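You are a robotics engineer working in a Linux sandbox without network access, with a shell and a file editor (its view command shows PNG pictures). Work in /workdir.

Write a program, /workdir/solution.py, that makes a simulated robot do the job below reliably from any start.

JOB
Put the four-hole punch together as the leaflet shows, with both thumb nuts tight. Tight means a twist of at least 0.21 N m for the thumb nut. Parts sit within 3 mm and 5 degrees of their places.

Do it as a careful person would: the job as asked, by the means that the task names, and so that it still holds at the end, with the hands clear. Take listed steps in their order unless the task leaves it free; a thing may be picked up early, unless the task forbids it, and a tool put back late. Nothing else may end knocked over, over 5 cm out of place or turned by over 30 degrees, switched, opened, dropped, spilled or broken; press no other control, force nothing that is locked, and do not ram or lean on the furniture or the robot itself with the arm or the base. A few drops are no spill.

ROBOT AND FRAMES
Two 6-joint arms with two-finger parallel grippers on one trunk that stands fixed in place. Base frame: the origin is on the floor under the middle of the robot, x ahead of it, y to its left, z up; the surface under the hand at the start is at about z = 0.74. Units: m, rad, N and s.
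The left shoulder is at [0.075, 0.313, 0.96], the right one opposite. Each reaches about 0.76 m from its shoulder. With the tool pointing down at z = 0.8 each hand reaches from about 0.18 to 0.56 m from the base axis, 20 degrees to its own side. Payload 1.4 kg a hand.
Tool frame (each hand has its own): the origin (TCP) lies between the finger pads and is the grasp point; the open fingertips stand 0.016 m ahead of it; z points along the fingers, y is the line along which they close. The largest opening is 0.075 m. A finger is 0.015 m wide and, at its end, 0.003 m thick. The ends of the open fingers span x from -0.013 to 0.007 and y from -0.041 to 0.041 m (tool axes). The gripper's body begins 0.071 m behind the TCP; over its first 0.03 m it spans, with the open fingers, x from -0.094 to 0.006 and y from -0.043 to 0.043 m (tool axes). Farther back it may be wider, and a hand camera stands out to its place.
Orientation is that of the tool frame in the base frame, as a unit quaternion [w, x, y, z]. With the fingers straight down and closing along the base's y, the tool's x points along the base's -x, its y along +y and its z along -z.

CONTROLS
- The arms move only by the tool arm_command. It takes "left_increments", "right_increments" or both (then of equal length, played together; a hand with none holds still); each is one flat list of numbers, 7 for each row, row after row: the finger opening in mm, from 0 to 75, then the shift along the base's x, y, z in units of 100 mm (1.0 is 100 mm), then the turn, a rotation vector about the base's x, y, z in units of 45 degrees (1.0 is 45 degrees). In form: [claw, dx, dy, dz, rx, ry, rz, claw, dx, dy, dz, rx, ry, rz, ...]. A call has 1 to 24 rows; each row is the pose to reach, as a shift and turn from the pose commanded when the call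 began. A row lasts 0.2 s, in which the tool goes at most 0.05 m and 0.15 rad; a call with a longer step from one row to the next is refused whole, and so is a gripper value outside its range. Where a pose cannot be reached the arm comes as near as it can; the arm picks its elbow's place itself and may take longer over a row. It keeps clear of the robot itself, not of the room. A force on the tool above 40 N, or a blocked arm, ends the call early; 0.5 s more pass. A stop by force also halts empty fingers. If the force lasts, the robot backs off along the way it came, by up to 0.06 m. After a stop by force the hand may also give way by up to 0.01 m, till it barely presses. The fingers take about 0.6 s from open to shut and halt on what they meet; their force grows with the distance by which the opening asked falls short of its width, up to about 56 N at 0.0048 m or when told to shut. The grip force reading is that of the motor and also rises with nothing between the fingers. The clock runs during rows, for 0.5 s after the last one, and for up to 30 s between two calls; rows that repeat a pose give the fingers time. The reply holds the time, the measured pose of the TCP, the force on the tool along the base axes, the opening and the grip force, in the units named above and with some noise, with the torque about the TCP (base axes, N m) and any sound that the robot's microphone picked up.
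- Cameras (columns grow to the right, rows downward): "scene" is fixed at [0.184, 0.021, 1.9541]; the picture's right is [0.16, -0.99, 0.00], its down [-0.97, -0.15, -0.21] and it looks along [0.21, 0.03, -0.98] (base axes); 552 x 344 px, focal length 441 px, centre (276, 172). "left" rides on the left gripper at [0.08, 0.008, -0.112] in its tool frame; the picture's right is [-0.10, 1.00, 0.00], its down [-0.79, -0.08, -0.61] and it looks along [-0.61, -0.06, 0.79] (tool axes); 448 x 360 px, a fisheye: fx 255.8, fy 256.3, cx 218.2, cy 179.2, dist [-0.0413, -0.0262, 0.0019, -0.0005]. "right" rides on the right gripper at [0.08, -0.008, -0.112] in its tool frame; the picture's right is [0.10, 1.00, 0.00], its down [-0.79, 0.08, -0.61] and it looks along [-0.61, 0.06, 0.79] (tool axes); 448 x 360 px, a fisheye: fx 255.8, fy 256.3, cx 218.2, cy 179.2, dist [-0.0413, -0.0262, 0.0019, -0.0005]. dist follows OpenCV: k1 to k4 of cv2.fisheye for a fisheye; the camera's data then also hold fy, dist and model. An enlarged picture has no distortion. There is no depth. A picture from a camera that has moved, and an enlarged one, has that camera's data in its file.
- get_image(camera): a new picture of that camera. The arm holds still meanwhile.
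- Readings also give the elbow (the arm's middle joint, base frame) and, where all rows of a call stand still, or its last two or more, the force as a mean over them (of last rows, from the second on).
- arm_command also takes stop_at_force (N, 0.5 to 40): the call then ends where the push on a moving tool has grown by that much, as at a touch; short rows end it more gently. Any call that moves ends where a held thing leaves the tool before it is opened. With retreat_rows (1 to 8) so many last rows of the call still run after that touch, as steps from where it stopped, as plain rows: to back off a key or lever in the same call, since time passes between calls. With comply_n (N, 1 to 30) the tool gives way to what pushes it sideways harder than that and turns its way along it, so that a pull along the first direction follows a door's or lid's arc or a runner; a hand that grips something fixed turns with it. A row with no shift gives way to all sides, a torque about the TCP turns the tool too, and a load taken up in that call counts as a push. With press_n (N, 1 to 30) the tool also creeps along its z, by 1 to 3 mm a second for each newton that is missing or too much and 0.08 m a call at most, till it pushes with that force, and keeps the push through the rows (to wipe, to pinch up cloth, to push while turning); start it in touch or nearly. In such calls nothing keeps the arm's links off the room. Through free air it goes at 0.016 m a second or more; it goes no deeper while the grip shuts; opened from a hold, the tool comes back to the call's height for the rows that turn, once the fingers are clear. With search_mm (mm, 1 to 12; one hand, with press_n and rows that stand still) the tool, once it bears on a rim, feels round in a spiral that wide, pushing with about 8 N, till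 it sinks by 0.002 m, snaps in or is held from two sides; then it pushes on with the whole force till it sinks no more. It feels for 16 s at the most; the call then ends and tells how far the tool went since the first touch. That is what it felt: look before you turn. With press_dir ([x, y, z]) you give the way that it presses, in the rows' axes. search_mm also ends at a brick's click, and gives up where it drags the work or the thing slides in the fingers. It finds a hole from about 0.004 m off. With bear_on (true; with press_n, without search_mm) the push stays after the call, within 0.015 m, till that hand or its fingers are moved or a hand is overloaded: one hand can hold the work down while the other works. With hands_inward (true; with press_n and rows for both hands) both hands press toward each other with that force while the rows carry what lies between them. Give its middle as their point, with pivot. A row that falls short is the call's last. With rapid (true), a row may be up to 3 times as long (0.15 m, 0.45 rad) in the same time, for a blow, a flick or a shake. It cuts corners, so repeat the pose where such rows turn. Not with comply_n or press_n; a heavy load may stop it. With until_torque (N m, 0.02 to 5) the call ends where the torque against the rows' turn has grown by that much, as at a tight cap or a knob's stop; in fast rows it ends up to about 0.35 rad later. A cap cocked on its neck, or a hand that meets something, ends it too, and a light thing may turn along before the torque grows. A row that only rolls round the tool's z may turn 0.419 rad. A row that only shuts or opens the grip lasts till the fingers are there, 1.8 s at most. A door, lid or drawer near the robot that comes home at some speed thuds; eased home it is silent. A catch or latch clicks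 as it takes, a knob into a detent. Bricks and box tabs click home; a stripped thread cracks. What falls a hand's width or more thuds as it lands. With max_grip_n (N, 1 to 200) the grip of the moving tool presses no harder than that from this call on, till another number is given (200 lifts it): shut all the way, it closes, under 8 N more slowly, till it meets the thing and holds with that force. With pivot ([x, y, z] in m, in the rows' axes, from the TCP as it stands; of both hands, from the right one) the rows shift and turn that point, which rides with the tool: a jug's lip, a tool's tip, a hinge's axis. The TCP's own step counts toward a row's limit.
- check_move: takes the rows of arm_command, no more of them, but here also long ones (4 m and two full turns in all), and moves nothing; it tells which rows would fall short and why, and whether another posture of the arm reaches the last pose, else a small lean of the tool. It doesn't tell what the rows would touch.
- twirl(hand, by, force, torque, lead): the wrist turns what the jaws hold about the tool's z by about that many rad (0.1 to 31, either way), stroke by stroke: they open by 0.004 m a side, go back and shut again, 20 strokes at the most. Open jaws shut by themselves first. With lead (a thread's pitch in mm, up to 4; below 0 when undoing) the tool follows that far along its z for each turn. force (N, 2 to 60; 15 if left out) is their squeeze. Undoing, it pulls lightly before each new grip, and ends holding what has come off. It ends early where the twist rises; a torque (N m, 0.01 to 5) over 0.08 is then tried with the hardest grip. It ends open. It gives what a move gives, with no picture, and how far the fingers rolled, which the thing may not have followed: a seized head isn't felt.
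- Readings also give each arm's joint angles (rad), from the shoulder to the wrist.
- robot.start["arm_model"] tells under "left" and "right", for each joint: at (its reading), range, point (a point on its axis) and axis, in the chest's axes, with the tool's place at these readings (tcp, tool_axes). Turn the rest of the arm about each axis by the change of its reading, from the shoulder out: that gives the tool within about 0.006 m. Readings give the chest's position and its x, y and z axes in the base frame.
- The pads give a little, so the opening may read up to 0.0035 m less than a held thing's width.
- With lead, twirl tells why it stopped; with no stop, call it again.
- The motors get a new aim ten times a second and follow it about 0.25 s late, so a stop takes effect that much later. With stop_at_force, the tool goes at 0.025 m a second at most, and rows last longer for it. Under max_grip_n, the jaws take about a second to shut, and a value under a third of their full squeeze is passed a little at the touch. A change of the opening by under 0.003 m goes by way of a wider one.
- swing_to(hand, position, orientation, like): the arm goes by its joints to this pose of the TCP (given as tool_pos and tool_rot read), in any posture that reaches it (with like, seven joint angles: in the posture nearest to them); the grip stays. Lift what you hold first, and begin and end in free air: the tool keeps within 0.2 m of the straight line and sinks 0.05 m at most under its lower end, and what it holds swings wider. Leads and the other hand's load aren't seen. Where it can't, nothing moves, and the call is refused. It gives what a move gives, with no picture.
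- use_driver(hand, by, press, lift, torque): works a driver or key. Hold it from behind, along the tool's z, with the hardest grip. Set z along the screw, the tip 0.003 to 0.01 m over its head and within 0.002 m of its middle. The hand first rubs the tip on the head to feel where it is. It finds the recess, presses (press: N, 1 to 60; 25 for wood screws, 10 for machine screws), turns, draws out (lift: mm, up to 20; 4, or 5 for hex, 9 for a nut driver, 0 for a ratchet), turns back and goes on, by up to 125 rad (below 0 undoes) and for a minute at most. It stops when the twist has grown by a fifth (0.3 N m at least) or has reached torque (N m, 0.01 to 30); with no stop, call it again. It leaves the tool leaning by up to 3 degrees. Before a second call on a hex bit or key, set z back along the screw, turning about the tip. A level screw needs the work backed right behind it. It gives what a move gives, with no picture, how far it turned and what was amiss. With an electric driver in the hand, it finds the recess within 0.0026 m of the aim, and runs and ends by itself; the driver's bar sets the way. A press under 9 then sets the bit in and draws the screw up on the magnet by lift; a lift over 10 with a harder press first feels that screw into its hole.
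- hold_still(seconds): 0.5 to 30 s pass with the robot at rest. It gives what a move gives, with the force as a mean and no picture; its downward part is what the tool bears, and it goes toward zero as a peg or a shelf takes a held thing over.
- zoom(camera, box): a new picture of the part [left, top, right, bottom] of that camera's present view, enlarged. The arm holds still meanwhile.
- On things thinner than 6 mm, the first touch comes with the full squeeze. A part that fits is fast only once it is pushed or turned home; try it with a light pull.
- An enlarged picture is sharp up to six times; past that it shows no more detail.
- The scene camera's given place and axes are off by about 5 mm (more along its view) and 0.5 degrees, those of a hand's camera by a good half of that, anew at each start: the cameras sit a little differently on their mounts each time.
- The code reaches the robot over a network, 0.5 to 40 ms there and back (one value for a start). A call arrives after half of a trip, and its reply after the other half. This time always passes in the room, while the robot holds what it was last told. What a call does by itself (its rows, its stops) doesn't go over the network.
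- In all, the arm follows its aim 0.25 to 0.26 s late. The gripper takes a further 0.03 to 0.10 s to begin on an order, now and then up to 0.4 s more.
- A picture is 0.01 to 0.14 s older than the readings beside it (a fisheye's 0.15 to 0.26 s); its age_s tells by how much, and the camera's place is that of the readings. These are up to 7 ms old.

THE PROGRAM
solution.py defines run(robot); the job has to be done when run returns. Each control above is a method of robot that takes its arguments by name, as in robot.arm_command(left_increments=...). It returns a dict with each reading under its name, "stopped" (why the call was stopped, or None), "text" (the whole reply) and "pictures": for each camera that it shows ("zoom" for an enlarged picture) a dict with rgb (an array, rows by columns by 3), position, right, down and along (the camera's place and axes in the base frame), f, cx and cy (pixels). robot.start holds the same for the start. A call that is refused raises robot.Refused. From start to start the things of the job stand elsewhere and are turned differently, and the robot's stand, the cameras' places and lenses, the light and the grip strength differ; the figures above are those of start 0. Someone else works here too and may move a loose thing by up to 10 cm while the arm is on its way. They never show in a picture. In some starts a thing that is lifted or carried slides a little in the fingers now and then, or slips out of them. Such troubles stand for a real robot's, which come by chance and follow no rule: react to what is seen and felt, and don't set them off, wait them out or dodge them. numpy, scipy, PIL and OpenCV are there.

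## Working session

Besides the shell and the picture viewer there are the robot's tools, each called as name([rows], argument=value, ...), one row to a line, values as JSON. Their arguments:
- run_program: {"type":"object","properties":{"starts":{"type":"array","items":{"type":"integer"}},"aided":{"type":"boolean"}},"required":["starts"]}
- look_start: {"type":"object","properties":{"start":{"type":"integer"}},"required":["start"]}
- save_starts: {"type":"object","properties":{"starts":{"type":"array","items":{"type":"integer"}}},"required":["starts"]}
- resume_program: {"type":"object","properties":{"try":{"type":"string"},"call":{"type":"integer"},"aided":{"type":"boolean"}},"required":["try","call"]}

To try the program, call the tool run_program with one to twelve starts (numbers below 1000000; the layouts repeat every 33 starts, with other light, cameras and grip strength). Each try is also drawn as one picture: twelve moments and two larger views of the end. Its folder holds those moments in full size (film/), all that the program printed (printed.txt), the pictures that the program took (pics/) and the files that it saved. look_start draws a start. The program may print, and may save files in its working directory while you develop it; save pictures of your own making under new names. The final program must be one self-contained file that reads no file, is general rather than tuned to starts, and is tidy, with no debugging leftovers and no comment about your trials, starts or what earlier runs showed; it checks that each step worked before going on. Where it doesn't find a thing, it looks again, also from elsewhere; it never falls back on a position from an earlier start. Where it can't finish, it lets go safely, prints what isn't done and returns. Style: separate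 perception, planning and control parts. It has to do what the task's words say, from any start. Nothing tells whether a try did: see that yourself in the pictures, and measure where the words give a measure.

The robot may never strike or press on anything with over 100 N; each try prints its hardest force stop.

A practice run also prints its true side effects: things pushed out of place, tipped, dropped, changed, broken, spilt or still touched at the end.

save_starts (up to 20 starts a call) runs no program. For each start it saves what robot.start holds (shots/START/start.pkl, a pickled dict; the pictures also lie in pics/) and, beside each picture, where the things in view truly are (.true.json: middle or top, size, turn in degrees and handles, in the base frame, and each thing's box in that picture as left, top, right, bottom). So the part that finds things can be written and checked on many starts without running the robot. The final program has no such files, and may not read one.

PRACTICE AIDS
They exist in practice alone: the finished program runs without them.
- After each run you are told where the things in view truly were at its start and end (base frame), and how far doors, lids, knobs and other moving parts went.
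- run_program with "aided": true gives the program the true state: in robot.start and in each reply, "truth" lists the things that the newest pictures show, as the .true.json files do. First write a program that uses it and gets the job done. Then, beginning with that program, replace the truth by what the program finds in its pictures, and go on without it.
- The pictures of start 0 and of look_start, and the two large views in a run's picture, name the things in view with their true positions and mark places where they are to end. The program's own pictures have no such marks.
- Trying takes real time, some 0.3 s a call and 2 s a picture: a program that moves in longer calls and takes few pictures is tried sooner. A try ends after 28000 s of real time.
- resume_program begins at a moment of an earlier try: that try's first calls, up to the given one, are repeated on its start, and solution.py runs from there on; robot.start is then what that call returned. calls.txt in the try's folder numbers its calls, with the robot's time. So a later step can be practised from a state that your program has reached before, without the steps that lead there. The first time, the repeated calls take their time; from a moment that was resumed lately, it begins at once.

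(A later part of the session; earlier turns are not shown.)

```bash
cd /workdir && cat src/h_scene.py src/y_job.py src/z_run.py
```

```text
from g_arm import *  #DBG


# =============================================================================
# The job: what lies where
# =============================================================================

class Unfinished(Exception):
    """The job can't be carried on."""


class Scene:
    """Keeps track of the things on the table by looking at them with the hands' cameras."""

    # Bearing, radius, height, yaw and pitch of the poses from which an arm surveys its half of the table.
    VIEWPOINTS = ((0.9, 0.24, 0.9, -1.2, 0.2), (0.7, 0.24, 0.94, -0.6, 0.1), (0.5, 0.4, 0.94, -1.2, -0.1),
                  (0.5, 0.48, 0.9, -1.2, 0.3), (0.3, 0.52, 0.94, -0.6, 0.5), (0.3, 0.48, 0.94, 1.2, 0.5),
                  (0.3, 0.36, 0.94, 0.9, 0.1), (-0.2, 0.36, 0.9, 1.2, 0.2), (-0.2, 0.52, 0.94, 0.3, 0.5),
                  (-0.2, 0.44, 0.94, -1.2, 0.1), (-0.5, 0.48, 0.94, -0.9, 0.4), (-0.8, 0.32, 0.98, 0.9, -0.1))
    TILES = ((30, 30, 230, 230), (206, 30, 406, 230))
    MOST_SEARCHES = 4

    def __init__(self, arms):
        self.arms = arms
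        self.things = [Thing(TRUNK, on_table(0, 0, 0))]
        self.bare = None
        self.vacated = []
        self.remarks = []
        self.rounds = dict.fromkeys(arms, 0)
        self.searches_in_vain = 0

    def all(self, *kinds):
        return [thing for thing in self.things if thing.kind in kinds]

    def besides(self, *things):
        return [thing for thing in self.things if thing not in things]

    @property
    def time(self):
        return max(arm.reply["time"] for arm in self.arms)

    @property
    def base(self):
        return self.all(BASE)[0]

    @property
    def punch(self):
        return [self.base] + [thing for thing in self.things if thing.seated]

    def doubts(self, thing):
        """How often a part has been missed at a thing's place."""
        return sum(np.linalg.norm((point - thing.middle)[:2]) < 12 * MM for point in self.vacated)

    def bed_down(self, thing):
        """A part that is seen a little too low would leave the fingertips no room, so raise it onto its floor."""
        sunk = TABLE - thing.corners[:, 2].min()
        if thing.kind.small and abs(thing.place[2, 2]) < 0.5:
            sunk = Relief(self.besides(thing)).depths(thing.place[None], thing.shape.skin)[0, 0]
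        thing.place = raised(thing.place, sunk if 0 < sunk < 7 * MM else 0.0)

    def chances(self):
        """How likely a part is at each place on the table within reach: less by the base, and where one was missed."""
        chart = Chart(2 * MM)
        reach, base = np.zeros((2,) + chart.shape, np.float32)
        for arm in self.arms:
            cv2.circle(reach, chart.pixels(arm.kinematics.shoulder).astype(int).tolist(), int(0.76 / chart.cell), 1, -1)
        paint_hull(base, chart.pixels(self.base.bounds), 1)
        chances = reach * cv2.dilate(np.uint8(self.bare), chart.disc(10 * MM))
        chances *= 1 - 0.5 * cv2.dilate(base, chart.disc(14 * MM))
        for point in self.vacated:
            chances *= 1 - 0.55 * cv2.circle(0 * chances, chart.pixels(point).astype(int).tolist(), 7, 1, -1)
        return chances * (chances > 0.04)

    def first_shots(self, arm):
        """Survey an arm's half of the table, and find its camera's mount and its wrist's offsets."""
        shots, mounted = [], False
        for viewpoint in self.VIEWPOINTS:
            arm.swing(arm.pose_at(*viewpoint))
            if not mounted:
                arm.set_grip(55 * MM)
                arm.pause()
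                mounted = fit_mount(arm.look(arm.tool[:3, 3], 90 * MM))
                arm.set_grip(OPEN)
            arm.pause()
            shots.append(arm.shoot(self.TILES))
        arm.swing(arm.rest)
        arm.model.table = table_colour(views_of(shots))
        align_wrist(arm.model, shots)
        return shots

    def survey(self):
        """Find everything, and the arms' errors with it."""
        for arm in self.arms:
            arm.swing(arm.rest)
        shots = [shot for arm in self.arms for shot in self.first_shots(arm)]
        models = [arm.model for arm in self.arms]
        self.things += find_coloured_bars(models, shots, self.things)
        if not self.all(BASE):
            raise Unfinished("the base isn't seen")
        self.bare = bare_table(shots)
        self.things += filter(None, [find_leaflet(shots, self.things)])
        self.things += filter(None, [find_bar(shots, GUIDE, self.things, self.bare, heights=[0])])
        calibrate(models, sight(shots, self.all(*BARS), 6 * MM))
        self.things += find_racks(shots, self.things)
        self.things += find_small_parts(shots, self.things, self.missing(), self.chances())
        for t in self.things: log('thing', t.kind.name, t.middle * 1e3, 'yaw %.0f tilt %.0f' % (np.degrees(yaw_of(t.place)), np.degrees(t.tilt)))  #DBG
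        for a in self.arms: log('errors', a.model.errors * 1e3)  #DBG

    def clear_for(self, model):
        """Take the other arm out of the way of the one with this model, and return the latter."""
        arm, other = self.arms if self.arms[0].model is model else self.arms[::-1]
        other.park(Relief(self.things))
        return arm

    def look_round(self, arm):
        """Survey an arm's half of the table again, each time from somewhat other poses."""
        shots, relief = [], Relief(self.things)
        self.rounds[arm] += 1
        change = np.outer([np.sin(2.2 * (self.rounds[arm] - 1)), 0], [0.12, 0, 0, 0.5, 0])
        self.clear_for(arm.model)
        arm.travel(arm.pose_at(*self.VIEWPOINTS[0]), relief, grip=OPEN)
        for viewpoint in self.VIEWPOINTS:
            tools = np.array([arm.pose_at(*varied) for varied in viewpoint + change])
            fine = (strain(arm.model, tools) < 4) & (relief.room(arm.model, tools, OPEN) >= 10 * MM)
            arm.swing(tools[0 if fine[0] else 1])
            arm.pause()
            shots.append(arm.shoot(self.TILES))
        return shots

    def missing(self):
        """How many of each kind of part are not accounted for."""
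        counts = {kind: kind.count - len(self.all(kind)) for kind in BARS + SMALL_PARTS}
        return {kind: count for kind, count in counts.items() if count}

    def arms_nearest(self, thing):
        return sorted(self.arms, key=lambda arm: -arm.outward * thing.middle[1])

    def search(self, kind, gone):
        """Forget the parts that have gone, and look for all that are missing until those of a kind turn up."""
        gone, shots = [thing for thing in gone if thing in self.things], []
        self.vacated += [thing.middle for thing in gone]
        kinds = {kind} | {thing.kind for thing in gone}
        if self.searches_in_vain >= self.MOST_SEARCHES:
            raise Unfinished(f"a {kind.name} isn't found")
        self.searches_in_vain += 1
        for arm in self.arms_nearest((gone or [self.base])[0]):
            shots += self.look_round(arm)
            self.things = self.besides(*gone)
            known = list(self.things)
            keep('search', shots, things=[(t.kind.name, t.place, t.seated) for t in self.things]); DBG['n'] += 1; before = list(self.things)  #DBG
            for bar in BARS:
                if bar in self.missing():
                    hints = [thing.place for thing in gone if thing.kind is bar]
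                    self.things += filter(None, [find_bar(shots, bar, self.things, self.bare, hints=hints)])
            lenient = self.searches_in_vain > 1 and len(shots) > len(self.VIEWPOINTS)
            self.things += find_small_parts(shots, self.things, self.missing(), self.chances(), lenient)
            if lenient and kind.small and kind in self.missing():
                self.reconsider(shots, kind)
            for t in self.besides(*before): log('found', t.kind.name, t.middle * 1e3, 'tilt %.0f' % np.degrees(t.tilt), truth_near(t))  #DBG
            if self.besides(*known):
                self.searches_in_vain = 0
            if not kinds & set(self.missing()):
                return

    def reconsider(self, shots, kind):
        """Look for a small part among the loose ones that were taken for other kinds."""
        doubted = [thing for thing in self.all(*SMALL_PARTS) if thing.kind is not kind and not thing.seated]
        for part in find_small_parts(shots, self.besides(*doubted), {kind: 1}, self.chances()):
            mistaken = [thing for thing in doubted if np.linalg.norm(thing.bulk - part.bulk) < 15 * MM]
            self.things = self.besides(*mistaken) + [part]

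    def move_punch(self, place):
        motion = on_table(*place[:2, 3], yaw_of(place)) @ inverse(self.base.place)
        for thing in self.punch:
            thing.place = motion @ thing.place

    def find_punch(self):
        """Look where the punch stands now."""
        punch, shots = self.punch, []
        for arm in self.arms_nearest(self.base):
            shots += self.look_round(arm)
            keep('punch', shots, things=[(t.kind.name, t.place, t.seated) for t in self.things]); DBG['n'] += 1  #DBG
            place = find_punch(shots, punch, self.besides(*punch), self.bare)
            if place is not None:
                self.move_punch(place)
                return
from j_nuts import *  #DBG


# =============================================================================
# The job: the leaflet's steps
# =============================================================================

class Job:
    """Works through the steps, and tries again after a setback."""

    MOST_MOVES, MOST_SECONDS = 24, 4200
    # Where a part of one kind doesn't fit, those of another kind are looked at again.
    RESTS_ON = {BED: DIE, GUIDE: COLLAR, PIN: SPRING, HANDLE: PIN}

    def __init__(self, scene):
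        self.scene = scene
        self.handling = None
        self.tried = set()

    def part_on(self, step, spot):
        seat = step.seat(self.scene.base.place, spot)
        return next((thing for thing in self.scene.punch[1:] if np.allclose(thing.place, seat, atol=MM)), None)

    def seats(self, step):
        """The free seats of a step, by their spots."""
        return {spot: step.seat(self.scene.base.place, spot) for spot in step.spots if not self.part_on(step, spot)}

    def open_steps(self):
        return [step for step in STEPS if self.seats(step)]

    def choose(self, step, goals):
        """The loose part that is the easiest to bring to a goal, and its first move or stroke.

        A part that lies loose on the punch comes first, as it may be in the way of the others.
        """
        scene = self.scene
        loose = [thing for thing in scene.all(step.kind) if not thing.seated]
        for thing in loose:
            scene.bed_down(thing)
        planners = [Planner([arm.model for arm in scene.arms], thing, scene.besides(thing), scene.bare)
                    for thing in loose]
        choices = [(planner.first_move(goals), planner.thing) for planner in planners]
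        if not any(move for move, _ in choices):
            choices = [(planner.raking(), planner.thing) for planner in planners]
        if not any(move for move, _ in choices):
            raise Missing(f"no {step.kind.name} is within reach", *[planner.thing for planner in planners])
        return min((choice for choice in choices if choice[0]),
                   key=lambda choice: (not scene.base.floors_under(choice[1].middle, 0), choice[0].cost))

    def fit(self, step, spot):
        """Fit the held part and look at it; should it slip, it may still have dropped into its seat."""
        handling = self.handling
        fitting = (Screwing if step.kind is NUT else Fitting)(handling, step, spot)
        self.tried.add((step, spot))
        try:
            fitting.fit()
        except Setback:
            if handling.holding or handling.held is None or step.kind is NUT:
                raise
            if np.linalg.norm((handling.carried.middle - fitting.seat[:3, 3])[:2]) > 15 * MM:
                raise
            handling.give_up()
        self.handling = None
        self.confirm(fitting, fitting.view_from_here())

    def confirm(self, checking, views):
        """Count a part as seated if pictures show it so, and follow the punch if they show that it has shifted."""
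        scene, thing = self.scene, checking.thing
        thing.seated = False
        checking.check(views)
        if np.linalg.norm((checking.punch.bounds - as_one(scene.punch).bounds)[:, :2], axis=1).max() > 12 * MM:
            log('PUNCH MOVED', twist_between(scene.base.place, checking.punch.place) * 1e3)  #DBG
            scene.move_punch(checking.punch.place)
        thing.place, thing.seated = checking.step.seat(scene.base.place, checking.spot), True
        print(f"At {scene.time:.0f} s: a {thing.kind.name} is seen on its seat.")

    def inspect(self, thing, step, spot):
        """Look at a seat and its part with the arm that gets there best."""
        checking = min((Checking(self.scene, arm, thing, step, spot) for arm in self.scene.arms),
                       key=lambda checking: checking.next_lookout([])[0])
        self.scene.clear_for(checking.arm.model)
        self.confirm(checking, [])

    def loose_over(self, step, spot):
        """A part of a step's kind that is thought to lie at a seat without sitting in it."""
        seated = Thing(step.kind, step.seat(self.scene.base.place, spot))
        return next((thing for thing in self.scene.all(step.kind)
                     if not thing.seated and np.linalg.norm((thing.middle - seated.middle)[:2]) < 15 * MM), None)

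    def review(self, step):
        """Look again at the parts that those of a step are to rest on, where these don't hide them."""
        for earlier in STEPS:
            for spot in earlier.spots if earlier.kind is self.RESTS_ON.get(step.kind) else ():
                thing = self.part_on(earlier, spot)
                if thing and not (spot in step.spots and (self.part_on(step, spot) or self.loose_over(step, spot))):
                    self.inspect(thing, earlier, spot)

    def search_seats(self, step):
        """Look again at the seats that were tried: a part that is missing, or thought to lie loose, may sit there."""
        for spot, seat in self.seats(step).items():
            loose = self.loose_over(step, spot)
            if (step, spot) in self.tried and (loose or step.kind in self.scene.missing()):
                thing = loose or Thing(step.kind, seat)
                self.scene.things = self.scene.besides(thing) + [thing]
                try:
                    self.inspect(thing, step, spot)
                except Setback as setback:
                    log('  search_seats', setback.args[0])  #DBG
                    if isinstance(setback, (Missing, Misfit)) and not loose:
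                        self.scene.things.remove(thing)

    def move_one(self, step):
        """Bring one part nearer to a free seat; True if it now sits there."""
        goals = {spot: Station(seat, final=True) for spot, seat in self.seats(step).items()}
        move, thing = self.choose(step, list(goals.values()))
        arm = self.scene.clear_for(move.model)
        log('PICK', step.kind.name, arm.side, thing.middle * 1e3, 'tilt %.0f' % np.degrees(thing.tilt), 'cost %.1f' % move.cost, 'pitch %.0f' % np.degrees(angle_between(move.tool[:3, 2], -UP)), 'elbow %.2f' % arm.model.posture(move.tool)[2], 'rake' if isinstance(move, Stroke) else 'final' if move.station.final else 'relay')  #DBG
        self.handling = Handling(self.scene, arm, thing)
        arm.model.failures.append(move.tool)
        if isinstance(move, Stroke):
            self.handling.rake(move)
        elif self.handling.take(move.tool):
            arm.model.failures.pop()
            if move.station.final:
                self.fit(step, next(spot for spot, goal in goals.items() if goal is move.station))
                log('SEATED', step.kind.name)  #DBG
            else:
                self.handling.put_aside(move.station)
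        else:
            spot = STUDS[int(carry(inverse(self.scene.base.place), thing.middle)[0] > 0)]
            if spot not in goals:
                raise Missing("a thumb nut that was taken to be loose is screwed on", thing)
            self.fit(step, spot)
        self.handling = None
        return thing.seated

    def empty_hand(self):
        if self.handling:
            self.handling.give_up()
            self.handling = None

    def recover(self, setback):
        """Empty the hand after a setback, and look for what has gone."""
        self.empty_hand()
        step = self.open_steps()[0]
        if isinstance(setback, Missing):
            self.scene.search(step.kind, setback.args[1:])
            self.search_seats(step)
        if isinstance(setback, Misfit):
            self.scene.find_punch()
            self.search_seats(step)
            self.review(step)

    def assemble(self):
        setback, moves = None, 0
        while self.open_steps():
            try:
                if setback:
                    self.recover(setback)
                setback = None
                moves = 0 if not self.open_steps() or self.move_one(self.open_steps()[0]) else moves + 1
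            except Setback as trouble:
                log('SETBACK', trouble.args[0])  #DBG
                print(f"At {self.scene.time:.0f} s: {trouble.args[0]}.")
                setback, moves = trouble, moves + 1
            if moves > (self.MOST_MOVES if self.scene.time < self.MOST_SECONDS else 3):
                raise Unfinished(setback.args[0] if setback else "a part can't be brought to its seat")

    def stand_clear(self):
        """Put down whatever is held, and take both hands away from the punch."""
        for action in [self.empty_hand] * 2 + [lambda arm=arm: arm.park(Relief(self.scene.things))
                                               for arm in self.scene.arms]:
            try:
                action()
            except (Setback, Unfinished) as trouble:
                print(f"While standing clear: {trouble.args[0]}.")
def run(robot):
    scene = Scene([Arm(robot, side) for side in ("left", "right")])
    robot, scene = begin(robot); log('start', which_start(robot) if robot.truth else '?')  #DBG
    job = Job(scene)
    try:
        scene.survey()
        checkpoint('survey', scene)  #DBG
        job.assemble()
    except (Setback, Unfinished) as trouble:
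        log('FAILED', trouble.args[0])  #DBG
        left = ", ".join(step.kind.name for step in (job.open_steps() if scene.all(BASE) else STEPS))
        print(f"Not finished: {trouble.args[0]}. Still to be fitted: {left}.")
    else:
        print("The punch is put together, and both thumb nuts are tight.")
    for remark in scene.remarks:
        print(f"In doubt: {remark}.")
    job.stand_clear()
    log('END', 'peak', peak()); checkpoint('end', scene)  #DBG
```

```bash
cd /workdir && awk '$1>=900' runs/043_start52/log.txt | cut -c1-220 | head -170
```

```text
  906  140  635   gap [26.2 26.2] [ 3.3 -2.4 -2.1 -2.  -1.7 26.1] [2.8, -0.9, -0.3]
  911  140  636   gap [8.5 8.5] [ 1.7 -0.3  0.1 -1.6 -1.3  8.5] [-0.5, 0.0, -0.3]
  915  140  637   gap [0.3 0.3] [ 0.4  1.2  1.6 -0.9 -0.8  0.2] [-1.3, 1.0, 1.2]
  919  140  641  ref 0.89 974 [-4.2 -2.5 -2.3 -0.3 -0.7  0.7]
  921  140  643  ref 0.76 1025 [  3.6 -12.6  10.1   2.6  -0.2  -0.3]
  921  140  643  done collar 87 2 0.74 [ -3.2 -12.5   0.    0.2   0.3  -0.1] True no truth
  921  140  643 SEATED collar
  928  140  645 PICK guide bar right [ 494.7 -181.2  748. ] tilt 0 cost 4.8 pitch 30 elbow 1.69 final
  934  140  649  bar 0.97 755 [ 0.  -8.8  0.6  2.2  2.5 -2.8]
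  934  140  649  bar 0.23 756 [ 0.  -0.  -3.9  0.7  1.2  0.1]
  934  141  649 SETBACK the guide bar has gone from its place
  967  142  701 spot guide bar 0.67 [ 412. -206.] 3
  967  143  701 spot guide bar 0.65 [436.  46.] -90
  967  144  701 bar fits ['0.20', '0.50', '0.46', '0.46', '0.41', '0.62'] [444.6  53.5 752.8]
  967  144  701 found guide bar [440.9  53.6 760. ] tilt 27 no truth
  975  145  702 PICK guide bar left [440.9  53.6 760. ] tilt 27 cost -9.2 pitch 0 elbow 0.85 rake
  985  145  707  bar 0.72 1056 [ -21.  -117.    -6.9    1.4   -8.9   -6.2]
  985  145  707  bar 0.70 250 [  9.2 -17.5   2.1   0.2   1.2  -1.3]
  985  145  707  delta [ -11.6 -134.5   -5.5    1.6   -7.7   -7.4] no truth
  992  145  710  down [ 1.1  1.2 -3.  -1.5  0.9  3.5] [0.7, -0.7, 6.2] press 2.0
  997  145  711  raked [-45.    1.1  -0. ] [  3.5 -10.5  -3.2   1.9  -0.8  -5.5] [0.8, 0.3, -0.5]
 1006  145  714 PICK guide bar right [402.6  46.9 755.1] tilt 35 cost 50.5 pitch 0 elbow 0.82 rake
 1016  145  719  bar 0.45 1442 [ 34.4 119.9   6.5   6.5   7.1  -0.7]
 1016  145  719 SETBACK the guide bar has gone from its place
 1056  146  773 spot guide bar 0.64 [ 424. -194.] 3
 1056  147  773 bar fits ['0.21', '0.61', '0.58', '0.75'] [ 424.1 -201.3  749.5]
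 1056  147  773 found guide bar [ 424.1 -200.8  757.5] tilt 3 no truth
 1063  147  774 PICK guide bar right [ 424.1 -200.8  757.5] tilt 3 cost 4.8 pitch 30 elbow 2.02 final
 1069  147  778  bar 0.67 769 [-14.3 -44.1  -4.1  10.   -6.8  -8.8]
 1069  147  778  bar 0.70 751 [-1.9 14.8 -2.4  0.9 -0.6 -0.6]
 1069  147  778  delta [-16.2 -29.3  -6.4  11.   -7.3  -9.4] no truth
 1069  147  778 SETBACK the guide bar lies differently
 1073  148  781 PICK guide bar right [ 434.8 -208.   754.2] tilt 5 cost 8.9 pitch 32 elbow 2.02 final
 1076  148  785  bar 0.74 1044 [ 13.2 -12.5   0.7  10.1   0.4  -5.9]
 1076  148  785  bar 0.70 742 [-1.6 17.1 -1.1 -0.9  0.6 -0.1]
 1076  148  785  delta [11.5  4.5 -0.5  9.3  1.1 -6. ] no truth
 1083  148  788  closed 0.0263 58.0 miss [-3.  -1.4 -2.1  0.3 -0.8  0.6]
 1085  148  790  in hand wide 0.67 -> 0.73 [-1.9 40.8 -3.3 10.5  0.2 -3.6]
 1085  148  790  held [ 1.5 -0.  12.2] [ 0.3 19.9 -0.  -2.4 -0.1  2.3] 0.67 no truth
 1092  148  792 balance [-0.9 -2.6  0.5  5.4 -1.1  1.1] weight [3.5 2.9 2.2]
 1092  148  793  ray 0.77 -> 0.80 [ 5.2  0.6  3.6 -0.3  1.   0.4]
 1092  148  793  ref 0.80 4614 [24.   1.6  4.6  0.2  4.9  0.5]
 1095  148  795  in hand wide 0.68 -> 0.68 [ 0.7 -9.9 -0.2 -2.6 -0.1  0.8]
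 1095  148  795  held [-1.1 -0.1 14.6] [-0.4 -1.6  0.9 -0.2 -1.5 -3.5] 0.68 no truth
 1095  148  796  slid 1.00 -> 1.00 [ 0.5 18.   0.3]
 1095  148  796  ref 1.00 470 [-4.7  0.5 -4.2  1.   0.2  1.2]
 1100  148  797   settled [ 0.9 -3.   3.4  2.3  0.6 32.4]
 1101  149  799  in hand wide 0.62 -> 0.60 [  0.8 -10.4  19.3  -4.6  -2.   -3.3]
 1101  149  799  held [-1.3 -1.6 11.1] [ 1.2 16.4  6.  -3.3 -1.3 -1.8] 0.62 no truth
 1101  149  799   gap [25.3 28.6] [-2.3 10.5 -3.8  3.7 -1.9 27. ] [0.9, 0.4, -0.5]
 1114  149  803  in hand wide 0.57 -> 0.46 [ -0.2 -16.4   4.2  -2.1  -0.7  -6.6]
 1114  149  803  held [-4.7 -2.9  9.4] [ 1.3  3.1 -9.  -3.   3.1  2.9] 0.57 no truth
 1114  149  803   gap [14.6 16.8] [11.3  6.9  1.1 -0.4 16.2 15.7] [-4.2, -1.3, -4.5]
 1118  149  805  in hand wide 0.57 -> 0.59 [-0.9 29.1 -0.2  2.7 -0.3  5.5]
 1118  149  805  held [-7.7  0.2 12.3] [ 0.2 -9.3 -3.5 -4.5  0.7 -4.3] 0.57 no truth
 1118  149  805   gap [9.3 9.3] [13.3  0.3 -0.9 -1.3 16.7  9.3] [1.8, 0.0, -4.3]
 1121  149  807  in hand wide 0.56 -> 0.71 [  0.6 -21.5   5.3   3.9  -0.3  -7.1]
 1121  149  807  held [-12.2   1.    8. ] [  0.6 -21.5   5.3   3.9  -0.3  -7.1] 0.71 no truth
 1121  149  807   gap [13.1  5.5] [  8.8 -24.2 -13.7  -8.1  15.    9.3] [-2.1, 0.1, -0.7]
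 1132  149  810  in hand wide 0.66 -> 0.66 [ 0.6  2.9 -2.4 -1.2  0.2  2. ]
 1132  149  810  held [-8.2  0.7  0.8] [ 0.7  2.9 -2.2 -1.1  0.2  1.9] 0.66 no truth
 1132  149  810   gap [10.6  7.6] [ 8.6 -9.3 -4.7 -2.6 16.1  9.1] [-3.5, -1.1, -2.5]
 1137  149  812  in hand wide 0.68 -> 0.70 [-0.1  6.6 -3.3  1.5  0.3  0.9]
 1137  149  812  held [-8.2  0.7  0.8] [ 0.6  8.7 -4.9 -1.   0.4  2.5] 0.68 no truth
 1137  149  812   gap [11.4  7.1] [ 13.9 -13.5  -7.8   0.1  15.9   9.2] [-3.5, -1.9, -1.1]
 1148  149  815 LAG [ -3.7  -7.4  -3.9 -24.9  -0.7  15.6] elbow 0.93
 1148  149  815  in hand wide 0.65 -> 0.67 [ 0.7  2.7 -3.9 -1.2  0.4  2.1]
 1148  149  815  held [-8.2  0.7  0.8] [ 0.2  1.6 -2.5  0.1  0.3  1.1] 0.65 no truth
 1148  149  815   gap [10.2  7.9] [10.1 -7.2 -5.7  2.9 16.1  9. ] [-2.8, -1.2, -2.1]
 1154  150  817 LAG [ -2.7  -6.6  -1.  -31.8  -6.8  17.5] elbow 0.92
 1154  150  817  in hand wide 0.70 -> 0.71 [ 0.4  3.5 -3.1  1.5  0.3  0.7]
 1154  150  817  held [-8.2  0.7  0.8] [-0.1  3.8 -2.8  1.3  0.3  0.9] 0.70 no truth
 1154  150  817   gap [10.4  7.8] [17.7 -8.2 -6.8  4.4 16.2  9.1] [-1.6, -0.5, -0.7]
 1156  150  819 LAG [ -0.7 -35.1 -12.  -13.1  -1.6   6.3] elbow 0.84
 1156  150  819  in hand wide 0.46 -> 0.58 [ -0.2 -28.3  10.7  -0.9  -1.7  11.2]
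 1156  150  819  held [-8.2  0.7  0.8] [ -0.2 -28.3  10.7  -0.9  -1.7  11.2] 0.58 no truth
 1156  150  820 LAG [ -0.7 -35.  -12.  -13.   -1.6   6.3] elbow 0.84
 1156  150  820  ref 0.84 759 [ 1.1  0.5  0.2  0.2 -0.1 -0.8]
 1160  150  821   settled [ 1.9 -3.2  0.7  3.4  1.1 30.3]
 1162  150  823  in hand wide 0.50 -> 0.51 [ -0.3 -20.7 -19.6  -3.1   1.5  -2.4]
 1162  150  823  held [-8.9 -1.  11.9] [ 0.3 30.5  6.5 -0.7 -0.7  3.2] 0.50 no truth
 1162  150  823   gap [13.8 22. ] [ 5.9 26.  -4.8  4.9  0.2 17.9] [1.2, 2.0, 0.1]
 1164  150  825  in hand wide 0.45 -> 0.51 [-0.1 21.8  3.5  2.2 -0.4 -1.2]
 1164  150  825  held [-9.8 -1.7 15.2] [ 1.  12.7  7.2 -4.9 -1.   2.1] 0.45 no truth
 1164  150  825   gap [15.8 21.6] [ -6.2  18.5 -12.6   9.   -1.1  18.7] [0.0, 0.4, -0.6]
 1176  150  829 LAG [ -8.7 -19.   10.9 -34.4  13.9  13.4] elbow 0.90
 1176  150  829  in hand wide 0.41 -> 0.46 [  0.8 -23.1  16.7  -7.3  -1.3   1.1]
 1176  150  829  held [-14.8  -2.7  17.3] [ 0.7  3.9 -1.3 -4.  -0.1  1.5] 0.41 no truth
 1176  150  829   gap [21.9 21.6] [-0.3 -1.2  0.  13.1  0.2 21.8] [1.2, 1.7, -1.0]
 1178  151  831  in hand wide 0.39 -> 0.41 [-0.7 11.2  2.7 -5.6 -0.3  4.4]
 1178  151  831  held [-18.8  -2.8  18.8] [ 1.7 -0.7  7.7  1.9 -0.6 -1.7] 0.39 no truth
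 1178  151  831   gap [21.4 20. ] [-5.6 -4.2 -1.4 13.   0.3 20.7] [0.2, 1.0, -1.0]
 1180  151  833 LAG [ -3.4 -37.5  -9.  -17.8  12.2   4.4] elbow 0.84
 1180  151  833  in hand wide 0.45 -> 0.53 [ -0.6  26.6 -20.   -4.6   2.    3.8]
 1180  151  833  held [-18.8  -2.8  18.8] [-0.2 -2.7  0.3 -3.5  0.  -1.2] 0.45 no truth
 1180  151  834 LAG [ -3.4 -37.5  -9.  -17.8  12.2   4.5] elbow 0.84
 1180  151  834  slid 1.00 -> 1.00 [0.1 4.5 0.1]
 1180  151  834  ref 1.00 410 [ 1.7 11.4 -0.5  2.8 -0.  -8.5]
 1185  151  835   settled [ 5.5 -1.4  2.7 -1.8  1.1 29. ]
 1187  151  837 LAG [  0.5  -4.8   9.7 -40.7   5.6   3.1] elbow 0.96
 1187  151  837  in hand wide 0.52 -> 0.42 [-1.  19.9  1.5 -2.6 -0.3  6.6]
 1187  151  837  held [-22.2  -2.8  17.5] [-0.6  2.8  7.1 -1.8 -3.2 -2. ] 0.52 no truth
 1187  151  837   gap [27.3 28.2] [ 8.9  2.8 -6.2 -1.4 -2.9 27.7] [0.5, 0.8, 0.1]
 1199  151  841 LAG [ -3.7 -15.3   5.1 -27.7  12.2  10.9] elbow 1.01
 1199  151  841  in hand wide 0.47 -> 0.57 [ 0.5 31.5 -9.9 -4.6  1.3 -1.5]
 1199  151  841  held [-24.   -6.1  15.5] [ 0.9 13.7  3.   2.4  2.2  4.8] 0.47 no truth
 1199  151  841   gap [21.7 23.4] [-3.7  5.3 -7.  -4.5  0.9 22.5] [0.8, 1.3, -1.4]
 1206  151  843 balance [ 1.5 -1.8  4.9 -5.8 -2.3 -2.5] weight [3.3 1.7 3.8]
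 1206  151  844  ref 0.80 4925 [ 1.5  9.5  1.7 -0.8 -1.1  0.8]
 1208  152  846  in hand wide 0.45 -> 0.48 [  0.4  30.1 -12.6  -6.9   1.    6.7]
 1208  152  846  held [-21.7  -3.9  20.4] [-0.1 -6.   0.  -4.4 -1.6 -1.6] 0.45 no truth
 1208  152  847  slid 1.00 -> 1.00 [ 0.7 25.5  0.6]
 1208  152  847  ref 1.00 200 [ 0.5  0.1 -0.9  0.9 -0.   0.4]
 1213  152  848   settled [-2.2 -2.9  2.7 -2.7  0.7 30.4]
 1214  152  850  in hand wide 0.44 -> 0.58 [-1.  -0.6  0.7 -4.5 -0.7 -6.6]
 1214  152  850  held [-26.   -5.4  18.8] [-1.  -0.6  0.7 -4.5 -0.7 -6.6] 0.58 no truth
 1214  152  850   gap [34.2 33. ] [-3.  -3.6 -0.8 -2.1  0.2 33.6] [0.3, 0.6, 0.9]
 1227  152  854  in hand wide 0.50 -> 0.47 [  0.9 -42.2  11.7  -6.5  -0.4   5.8]
 1227  152  854  held [-30.5  -6.2  12.1] [-0.9 -3.5 -9.6  0.8 -2.9 -3.9] 0.50 no truth
 1227  152  854   gap [23.4 22.9] [12.8 -1.8  0.1 -9.7 12.2 23.2] [6.1, 2.5, -5.3]
 1229  152  856  in hand wide 0.53 -> 0.48 [ -1.1 -14.1  -8.   -3.2   0.1   1.1]
 1229  152  856  held [-29.7  -9.    8.2] [-0.5  5.4  0.2  1.6 -0.7  1.1] 0.53 no truth
 1229  152  857  slid 1.00 -> 0.00 [ 0.8 30.   0.7]
 1229  152  857  ref 1.00 69 [ 0.2 -0.  -0.2 -0.8  0.  -0.7]
 1233  152  858   settled [-13.9  -4.1  -2.4   4.4  -1.1  38.3]
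 1235  152  860 LAG [ -1.7   9.3   6.  -34.3  19.4   8.1] elbow 1.02
 1235  152  860  in hand wide 0.52 -> 0.42 [ 0.7 28.8 21.6 -1.  -1.6  6. ]
 1235  152  860  held [-29.7  -9.    8.2] [ 0.2 -0.2 -8.8 -0.2  3.3 -1.4] 0.52 no truth
 1235  152  860   gap [31.6 31.7] [-21.6   0.4  -1.6   3.3   1.1  31.6] [0.5, 0.2, 0.8]
 1248  153  864  in hand wide 0.47 -> 0.48 [  1.  -19.    4.1   1.1   0.3   7.2]
 1248  153  864  held [-29.9  -5.6   6.8] [-1.2 -3.9 -5.   0.1 -3.9 -2.3] 0.47 no truth
 1248  153  864   gap [20.9 20.2] [12.7 -2.3 -1.9 -8.2 13.4 20.6] [1.3, 1.7, -4.2]
 1252  153  866  in hand wide 0.44 -> 0.53 [ 1.7 12.3 -7.3 -5.1  0.9  2.7]
 1252  153  866  held [-29.8  -9.5   4.4] [-0.2 -3.1 -9.6  0.4 -0.6  1.8] 0.44 no truth
 1252  153  866   gap [12.6 15.1] [ 6.3  8.1 -7.9 -8.2 12.6 13.9] [-6.0, -2.2, -2.2]
 1254  153  868 LAG [ -1.7  -1.6  -6.2 -34.   15.7  15.6] elbow 1.12
 1254  153  868  in hand wide 0.51 -> 0.52 [ -1.5  -7.7 -10.5  -3.1   1.6  -1.9]
 1254  153  868  held [-29.8  -9.5   4.4] [  0.3  -4.5 -14.8  -0.1  -0.1   1.5] 0.51 no truth
 1254  153  868   gap [11.2 14.2] [  3.6   9.3 -14.5  -8.   11.3  12.7] [-2.9, 0.4, -0.4]
 1265  153  871  in hand wide 0.50 -> 0.54 [ 0.4 -4.4 -7.5 -6.6  1.   0.2]
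 1265  153  871  held [-29.8  -9.5   4.4] [ -0.6   6.1 -10.2   0.7  -0.6   1.8] 0.50 no truth
 1265  153  871   gap [12.4 12.1] [ 1.3 -1.1 -9.3 -7.5 12.7 12.2] [-2.0, -0.4, -1.5]
 1270  153  873  in hand wide 0.53 -> 0.54 [  1.9  15.5 -15.   -4.9   1.8   2. ]
 1270  153  873  held [-29.8  -9.5   4.4] [ -0.6   5.3 -14.1  -2.6   1.9  -0.9] 0.53 no truth
 1270  153  873   gap [14.7 13.8] [ 3.4 -2.6 -2.  -2.  13.2 14.3] [-0.9, -0.1, -0.1]
 1281  153  876  in hand wide 0.55 -> 0.58 [-0.2  6.9 -7.9 -2.9  0.9  2.7]
 1281  153  876  held [-32.4  -7.5   3.5] [ 0.   5.7 -6.1 -2.1  0.7  2. ] 0.55 no truth
 1281  153  876   gap [16.  12.8] [  7.2 -10.   -9.8   0.7  12.3  14.4] [-0.4, 0.2, 0.5]
 1286  153  878 LAG [ -2.2  -5.3  -1.6 -30.9  -3.8  17.6] elbow 1.09
 1286  153  878  in hand wide 0.52 -> 0.56 [ 0.   5.4 -6.5 -0.6  0.7  1.1]
 1286  153  878  held [-32.4  -7.5   3.5] [-0.1  5.  -6.6  0.   0.7  0.7] 0.52 no truth
 1286  153  878   gap [15.8 12.8] [12.6 -9.7 -8.4  2.4 12.4 14.3] [-0.8, 0.5, -0.7]
 1288  153  879 SETBACK the guide bar doesn't go into its seat
 1290  154  881  in hand wide 0.34 -> 0.54 [  1.3 -24.2   9.8   1.9  -0.8   5.4]
 1290  154  881  held [-32.4  -7.5   3.5] [  1.3 -24.2   9.8   1.9  -0.8   5.4] 0.54 no truth
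 1290  154  881 FAILED there is no room to put the guide bar down
 1292  154  883  in hand wide 0.51 -> 0.55 [-0.8 19.8 -7.5  3.6  1.   1.4]
 1292  154  883  held [-30.4  -8.4   8.9] [  0.4  16.3 -10.    1.6   1.7   3.4] 0.51 no truth
 1294  154  885  in hand wide 0.56 -> 0.60 [ 1.1 18.9 -3.6  1.9  0.3  1.7]
 1294  154  885  held [-28.9  -6.7  12.4] [ 1.5  1.7 -1.4  0.5  0.1  0.1] 0.56 no truth
 1300  155  887 END peak 340
 1300  155  887 CHECKPOINT end call 887
```

```bash
cd /workdir && ls runs/043_start52 runs/043_start52/dbg | head -220 | tr '\n' ' '; cat dev/ld.py; cat dev/sheet.py
```

```text
runs/043_start52: calls.txt dbg film film.png log.txt pics printed.txt solution.py  runs/043_start52/dbg: 0001_bar.jpg 0002_pre.jpg 0003_held.jpg 0004_held.jpg 0005_ref.jpg 0006_ref.jpg 0007_ref.jpg 0008_done.jpg 0009_pre.jpg 0010_pre.jpg 0011_held.jpg 0012_held.jpg 0013_ref.jpg 0014_ref.jpg 0015_ref.jpg 0016_done.jpg 0017_ref.jpg 0018_done.jpg 0019_pre.jpg 0021_pre.jpg 0022_held.jpg 0023_held.jpg 0024_ref.jpg 0025_held.jpg 0026_ref.jpg 0027_held.jpg 0028_ref.jpg 0029_ref.jpg 0030_ref.jpg 0031_done.jpg 0034_pre.jpg 0036_pre.jpg 0038_pre.jpg 0040_pre.jpg 0042_pre.jpg 0045_pre.jpg 0047_pre.jpg 0049_pre.jpg 0052_pre.jpg 0053_held.jpg 0054_held.jpg 0055_ref.jpg 0056_ref.jpg 0057_ref.jpg 0058_done.jpg 0059_pre.jpg 0060_held.jpg 0061_ref.jpg 0062_held.jpg 0063_held.jpg 0064_held.jpg 0065_held.jpg 0066_held.jpg 0067_held.jpg 0068_held.jpg 0069_held.jpg 0070_ref.jpg 0071_ref.jpg 0072_done.jpg 0073_pre.jpg 0074_held.jpg 0075_held.jpg 0076_ref.jpg 0077_ref.jpg 0078_ref.jpg 0079_ref.jpg 0080_done.jpg 0081_pre.jpg 0082_held.jpg 0083_held.jpg 0084_ref.jpg 0085_ref.jpg 0086_ref.jpg 0087_done.jpg 0088_pre.jpg 0090_bar.jpg 0091_pre.jpg 0092_pre.jpg 0094_bar.jpg 0095_pre.jpg 0096_pre.jpg 0097_held.jpg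 0098_ref.jpg 0099_held.jpg 0100_ref.jpg 0101_held.jpg 0102_held.jpg 0103_held.jpg 0104_held.jpg 0105_held.jpg 0106_held.jpg 0107_held.jpg 0108_held.jpg 0109_held.jpg 0110_ref.jpg 0111_held.jpg 0112_held.jpg 0113_held.jpg 0114_held.jpg 0115_held.jpg 0116_ref.jpg 0117_held.jpg 0118_held.jpg 0119_ref.jpg 0120_held.jpg 0121_ref.jpg 0122_held.jpg 0123_held.jpg 0124_held.jpg 0125_ref.jpg 0126_held.jpg 0127_held.jpg 0128_held.jpg 0129_held.jpg 0130_held.jpg 0131_held.jpg 0132_held.jpg 0133_held.jpg 0134_held.jpg 0135_held.jpg 0136_held.jpg around0020.pkl around0035.pkl around0037.pkl around0039.pkl around0041.pkl around0043.pkl around0046.pkl around0048.pkl around0050.pkl ck_end.pkl ck_survey.pkl done0008.pkl done0016.pkl done0018.pkl done0031.pkl done0058.pkl done0072.pkl done0080.pkl done0087.pkl held0003.pkl held0004.pkl held0011.pkl held0012.pkl held0022.pkl held0023.pkl held0025.pkl held0027.pkl held0053.pkl held0054.pkl held0060.pkl held0062.pkl held0063.pkl held0064.pkl held0065.pkl held0066.pkl held0067.pkl held0068.pkl held0069.pkl held0074.pkl held0075.pkl held0082.pkl held0083.pkl held0097.pkl held0099.pkl held0101.pkl held0102.pkl held0103.pkl held0104.pkl held0105.pkl held0106.pkl held0107.pkl held0108.pkl held0109.pkl held0111.pkl held0112.pkl held0113.pkl held0114.pkl held0115.pkl held0117.pkl held0118.pkl held0120.pkl held0122.pkl held0123.pkl held0124.pkl held0126.pkl held0127.pkl held0128.pkl held0129.pkl held0130.pkl held0131.pkl held0132.pkl held0133.pkl held0134.pkl held0135.pkl held0136.pkl pre0002.pkl pre0009.pkl pre0010.pkl pre0019.pkl pre0021.pkl pre0034.pkl pre0036.pkl pre0038.pkl pre0040.pkl pre0042.pkl pre0045.pkl pre0047.pkl pre0049.pkl import sys; sys.path.insert(0,'/workdir/dev'); import lib, close, glob
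from sol import *
import sol
def load(kind,pat,runs=('033_start0','033_start9','033_start12')):
    out=[]
    for run in runs:
        scene=close.load(run); M={a.side=='left':a.model for a in scene.arms}
        for f in sorted(glob.glob('runs/%s/dbg/%s*.pkl'%(run,pat))):
            D=pickle.load(open(f,'rb'))
            if kind is None or D.get('kind')==kind:
                if 'shots' in D: D['shots']=[Shot(M[bool(l)],p,o,pics) for l,p,o,pics in D['shots']]
                D['file']=f; D['scene']=scene; D['n']=int(f[-8:-4]); D['run']=run[4:]; out.append(D)
    return out
def sheet(ims,cols=4,size=400):
    ims=[cv2.resize(i,(size,size)) for i in ims]; ims+=[0*ims[0]]*(-len(ims)%cols)
    cv2.imwrite('/tmp/w/s.png',np.vstack([np.hstack(ims[i:i+cols]) for i in range(0,len(ims),cols)])[:,:,::-1])
def draw(v,shape,place,text='',others=()):
    im=v.rgb.copy()
    for u in Trace.of(v,shape,place,others).pixels: cv2.circle(im,(int(u[0]),int(u[1])),1,(255,0,255),-1)
    cv2.putText(im,text,(3,16),0,.55,(255,0,0),1); return im
import sys,glob
from PIL import Image, ImageDraw
def sheet(fs,out,cols=3,scale=1.0):
    ims=[Image.open(f).convert('RGB') for f in fs]
    w=int(max(i.width for i in ims)*scale); h=int(max(i.height for i in ims)*scale)
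    rows=(len(ims)+cols-1)//cols
    W=Image.new('RGB',(w*cols,h*rows))
    for i,(im,f) in enumerate(zip(ims,fs)):
        if scale!=1: im=im.resize((int(im.width*scale),int(im.height*scale)),Image.LANCZOS)
        ImageDraw.Draw(im).text((3,3),f.split('/')[-1][:-4],fill=(255,0,255))
        W.paste(im,(w*(i%cols),h*(i//cols)))
    W.save(out)
if __name__=='__main__':
    out=sys.argv[1]; cols=int(sys.argv[2]); scale=float(sys.argv[3])
    sheet(sys.argv[4:],out,cols,scale)
```

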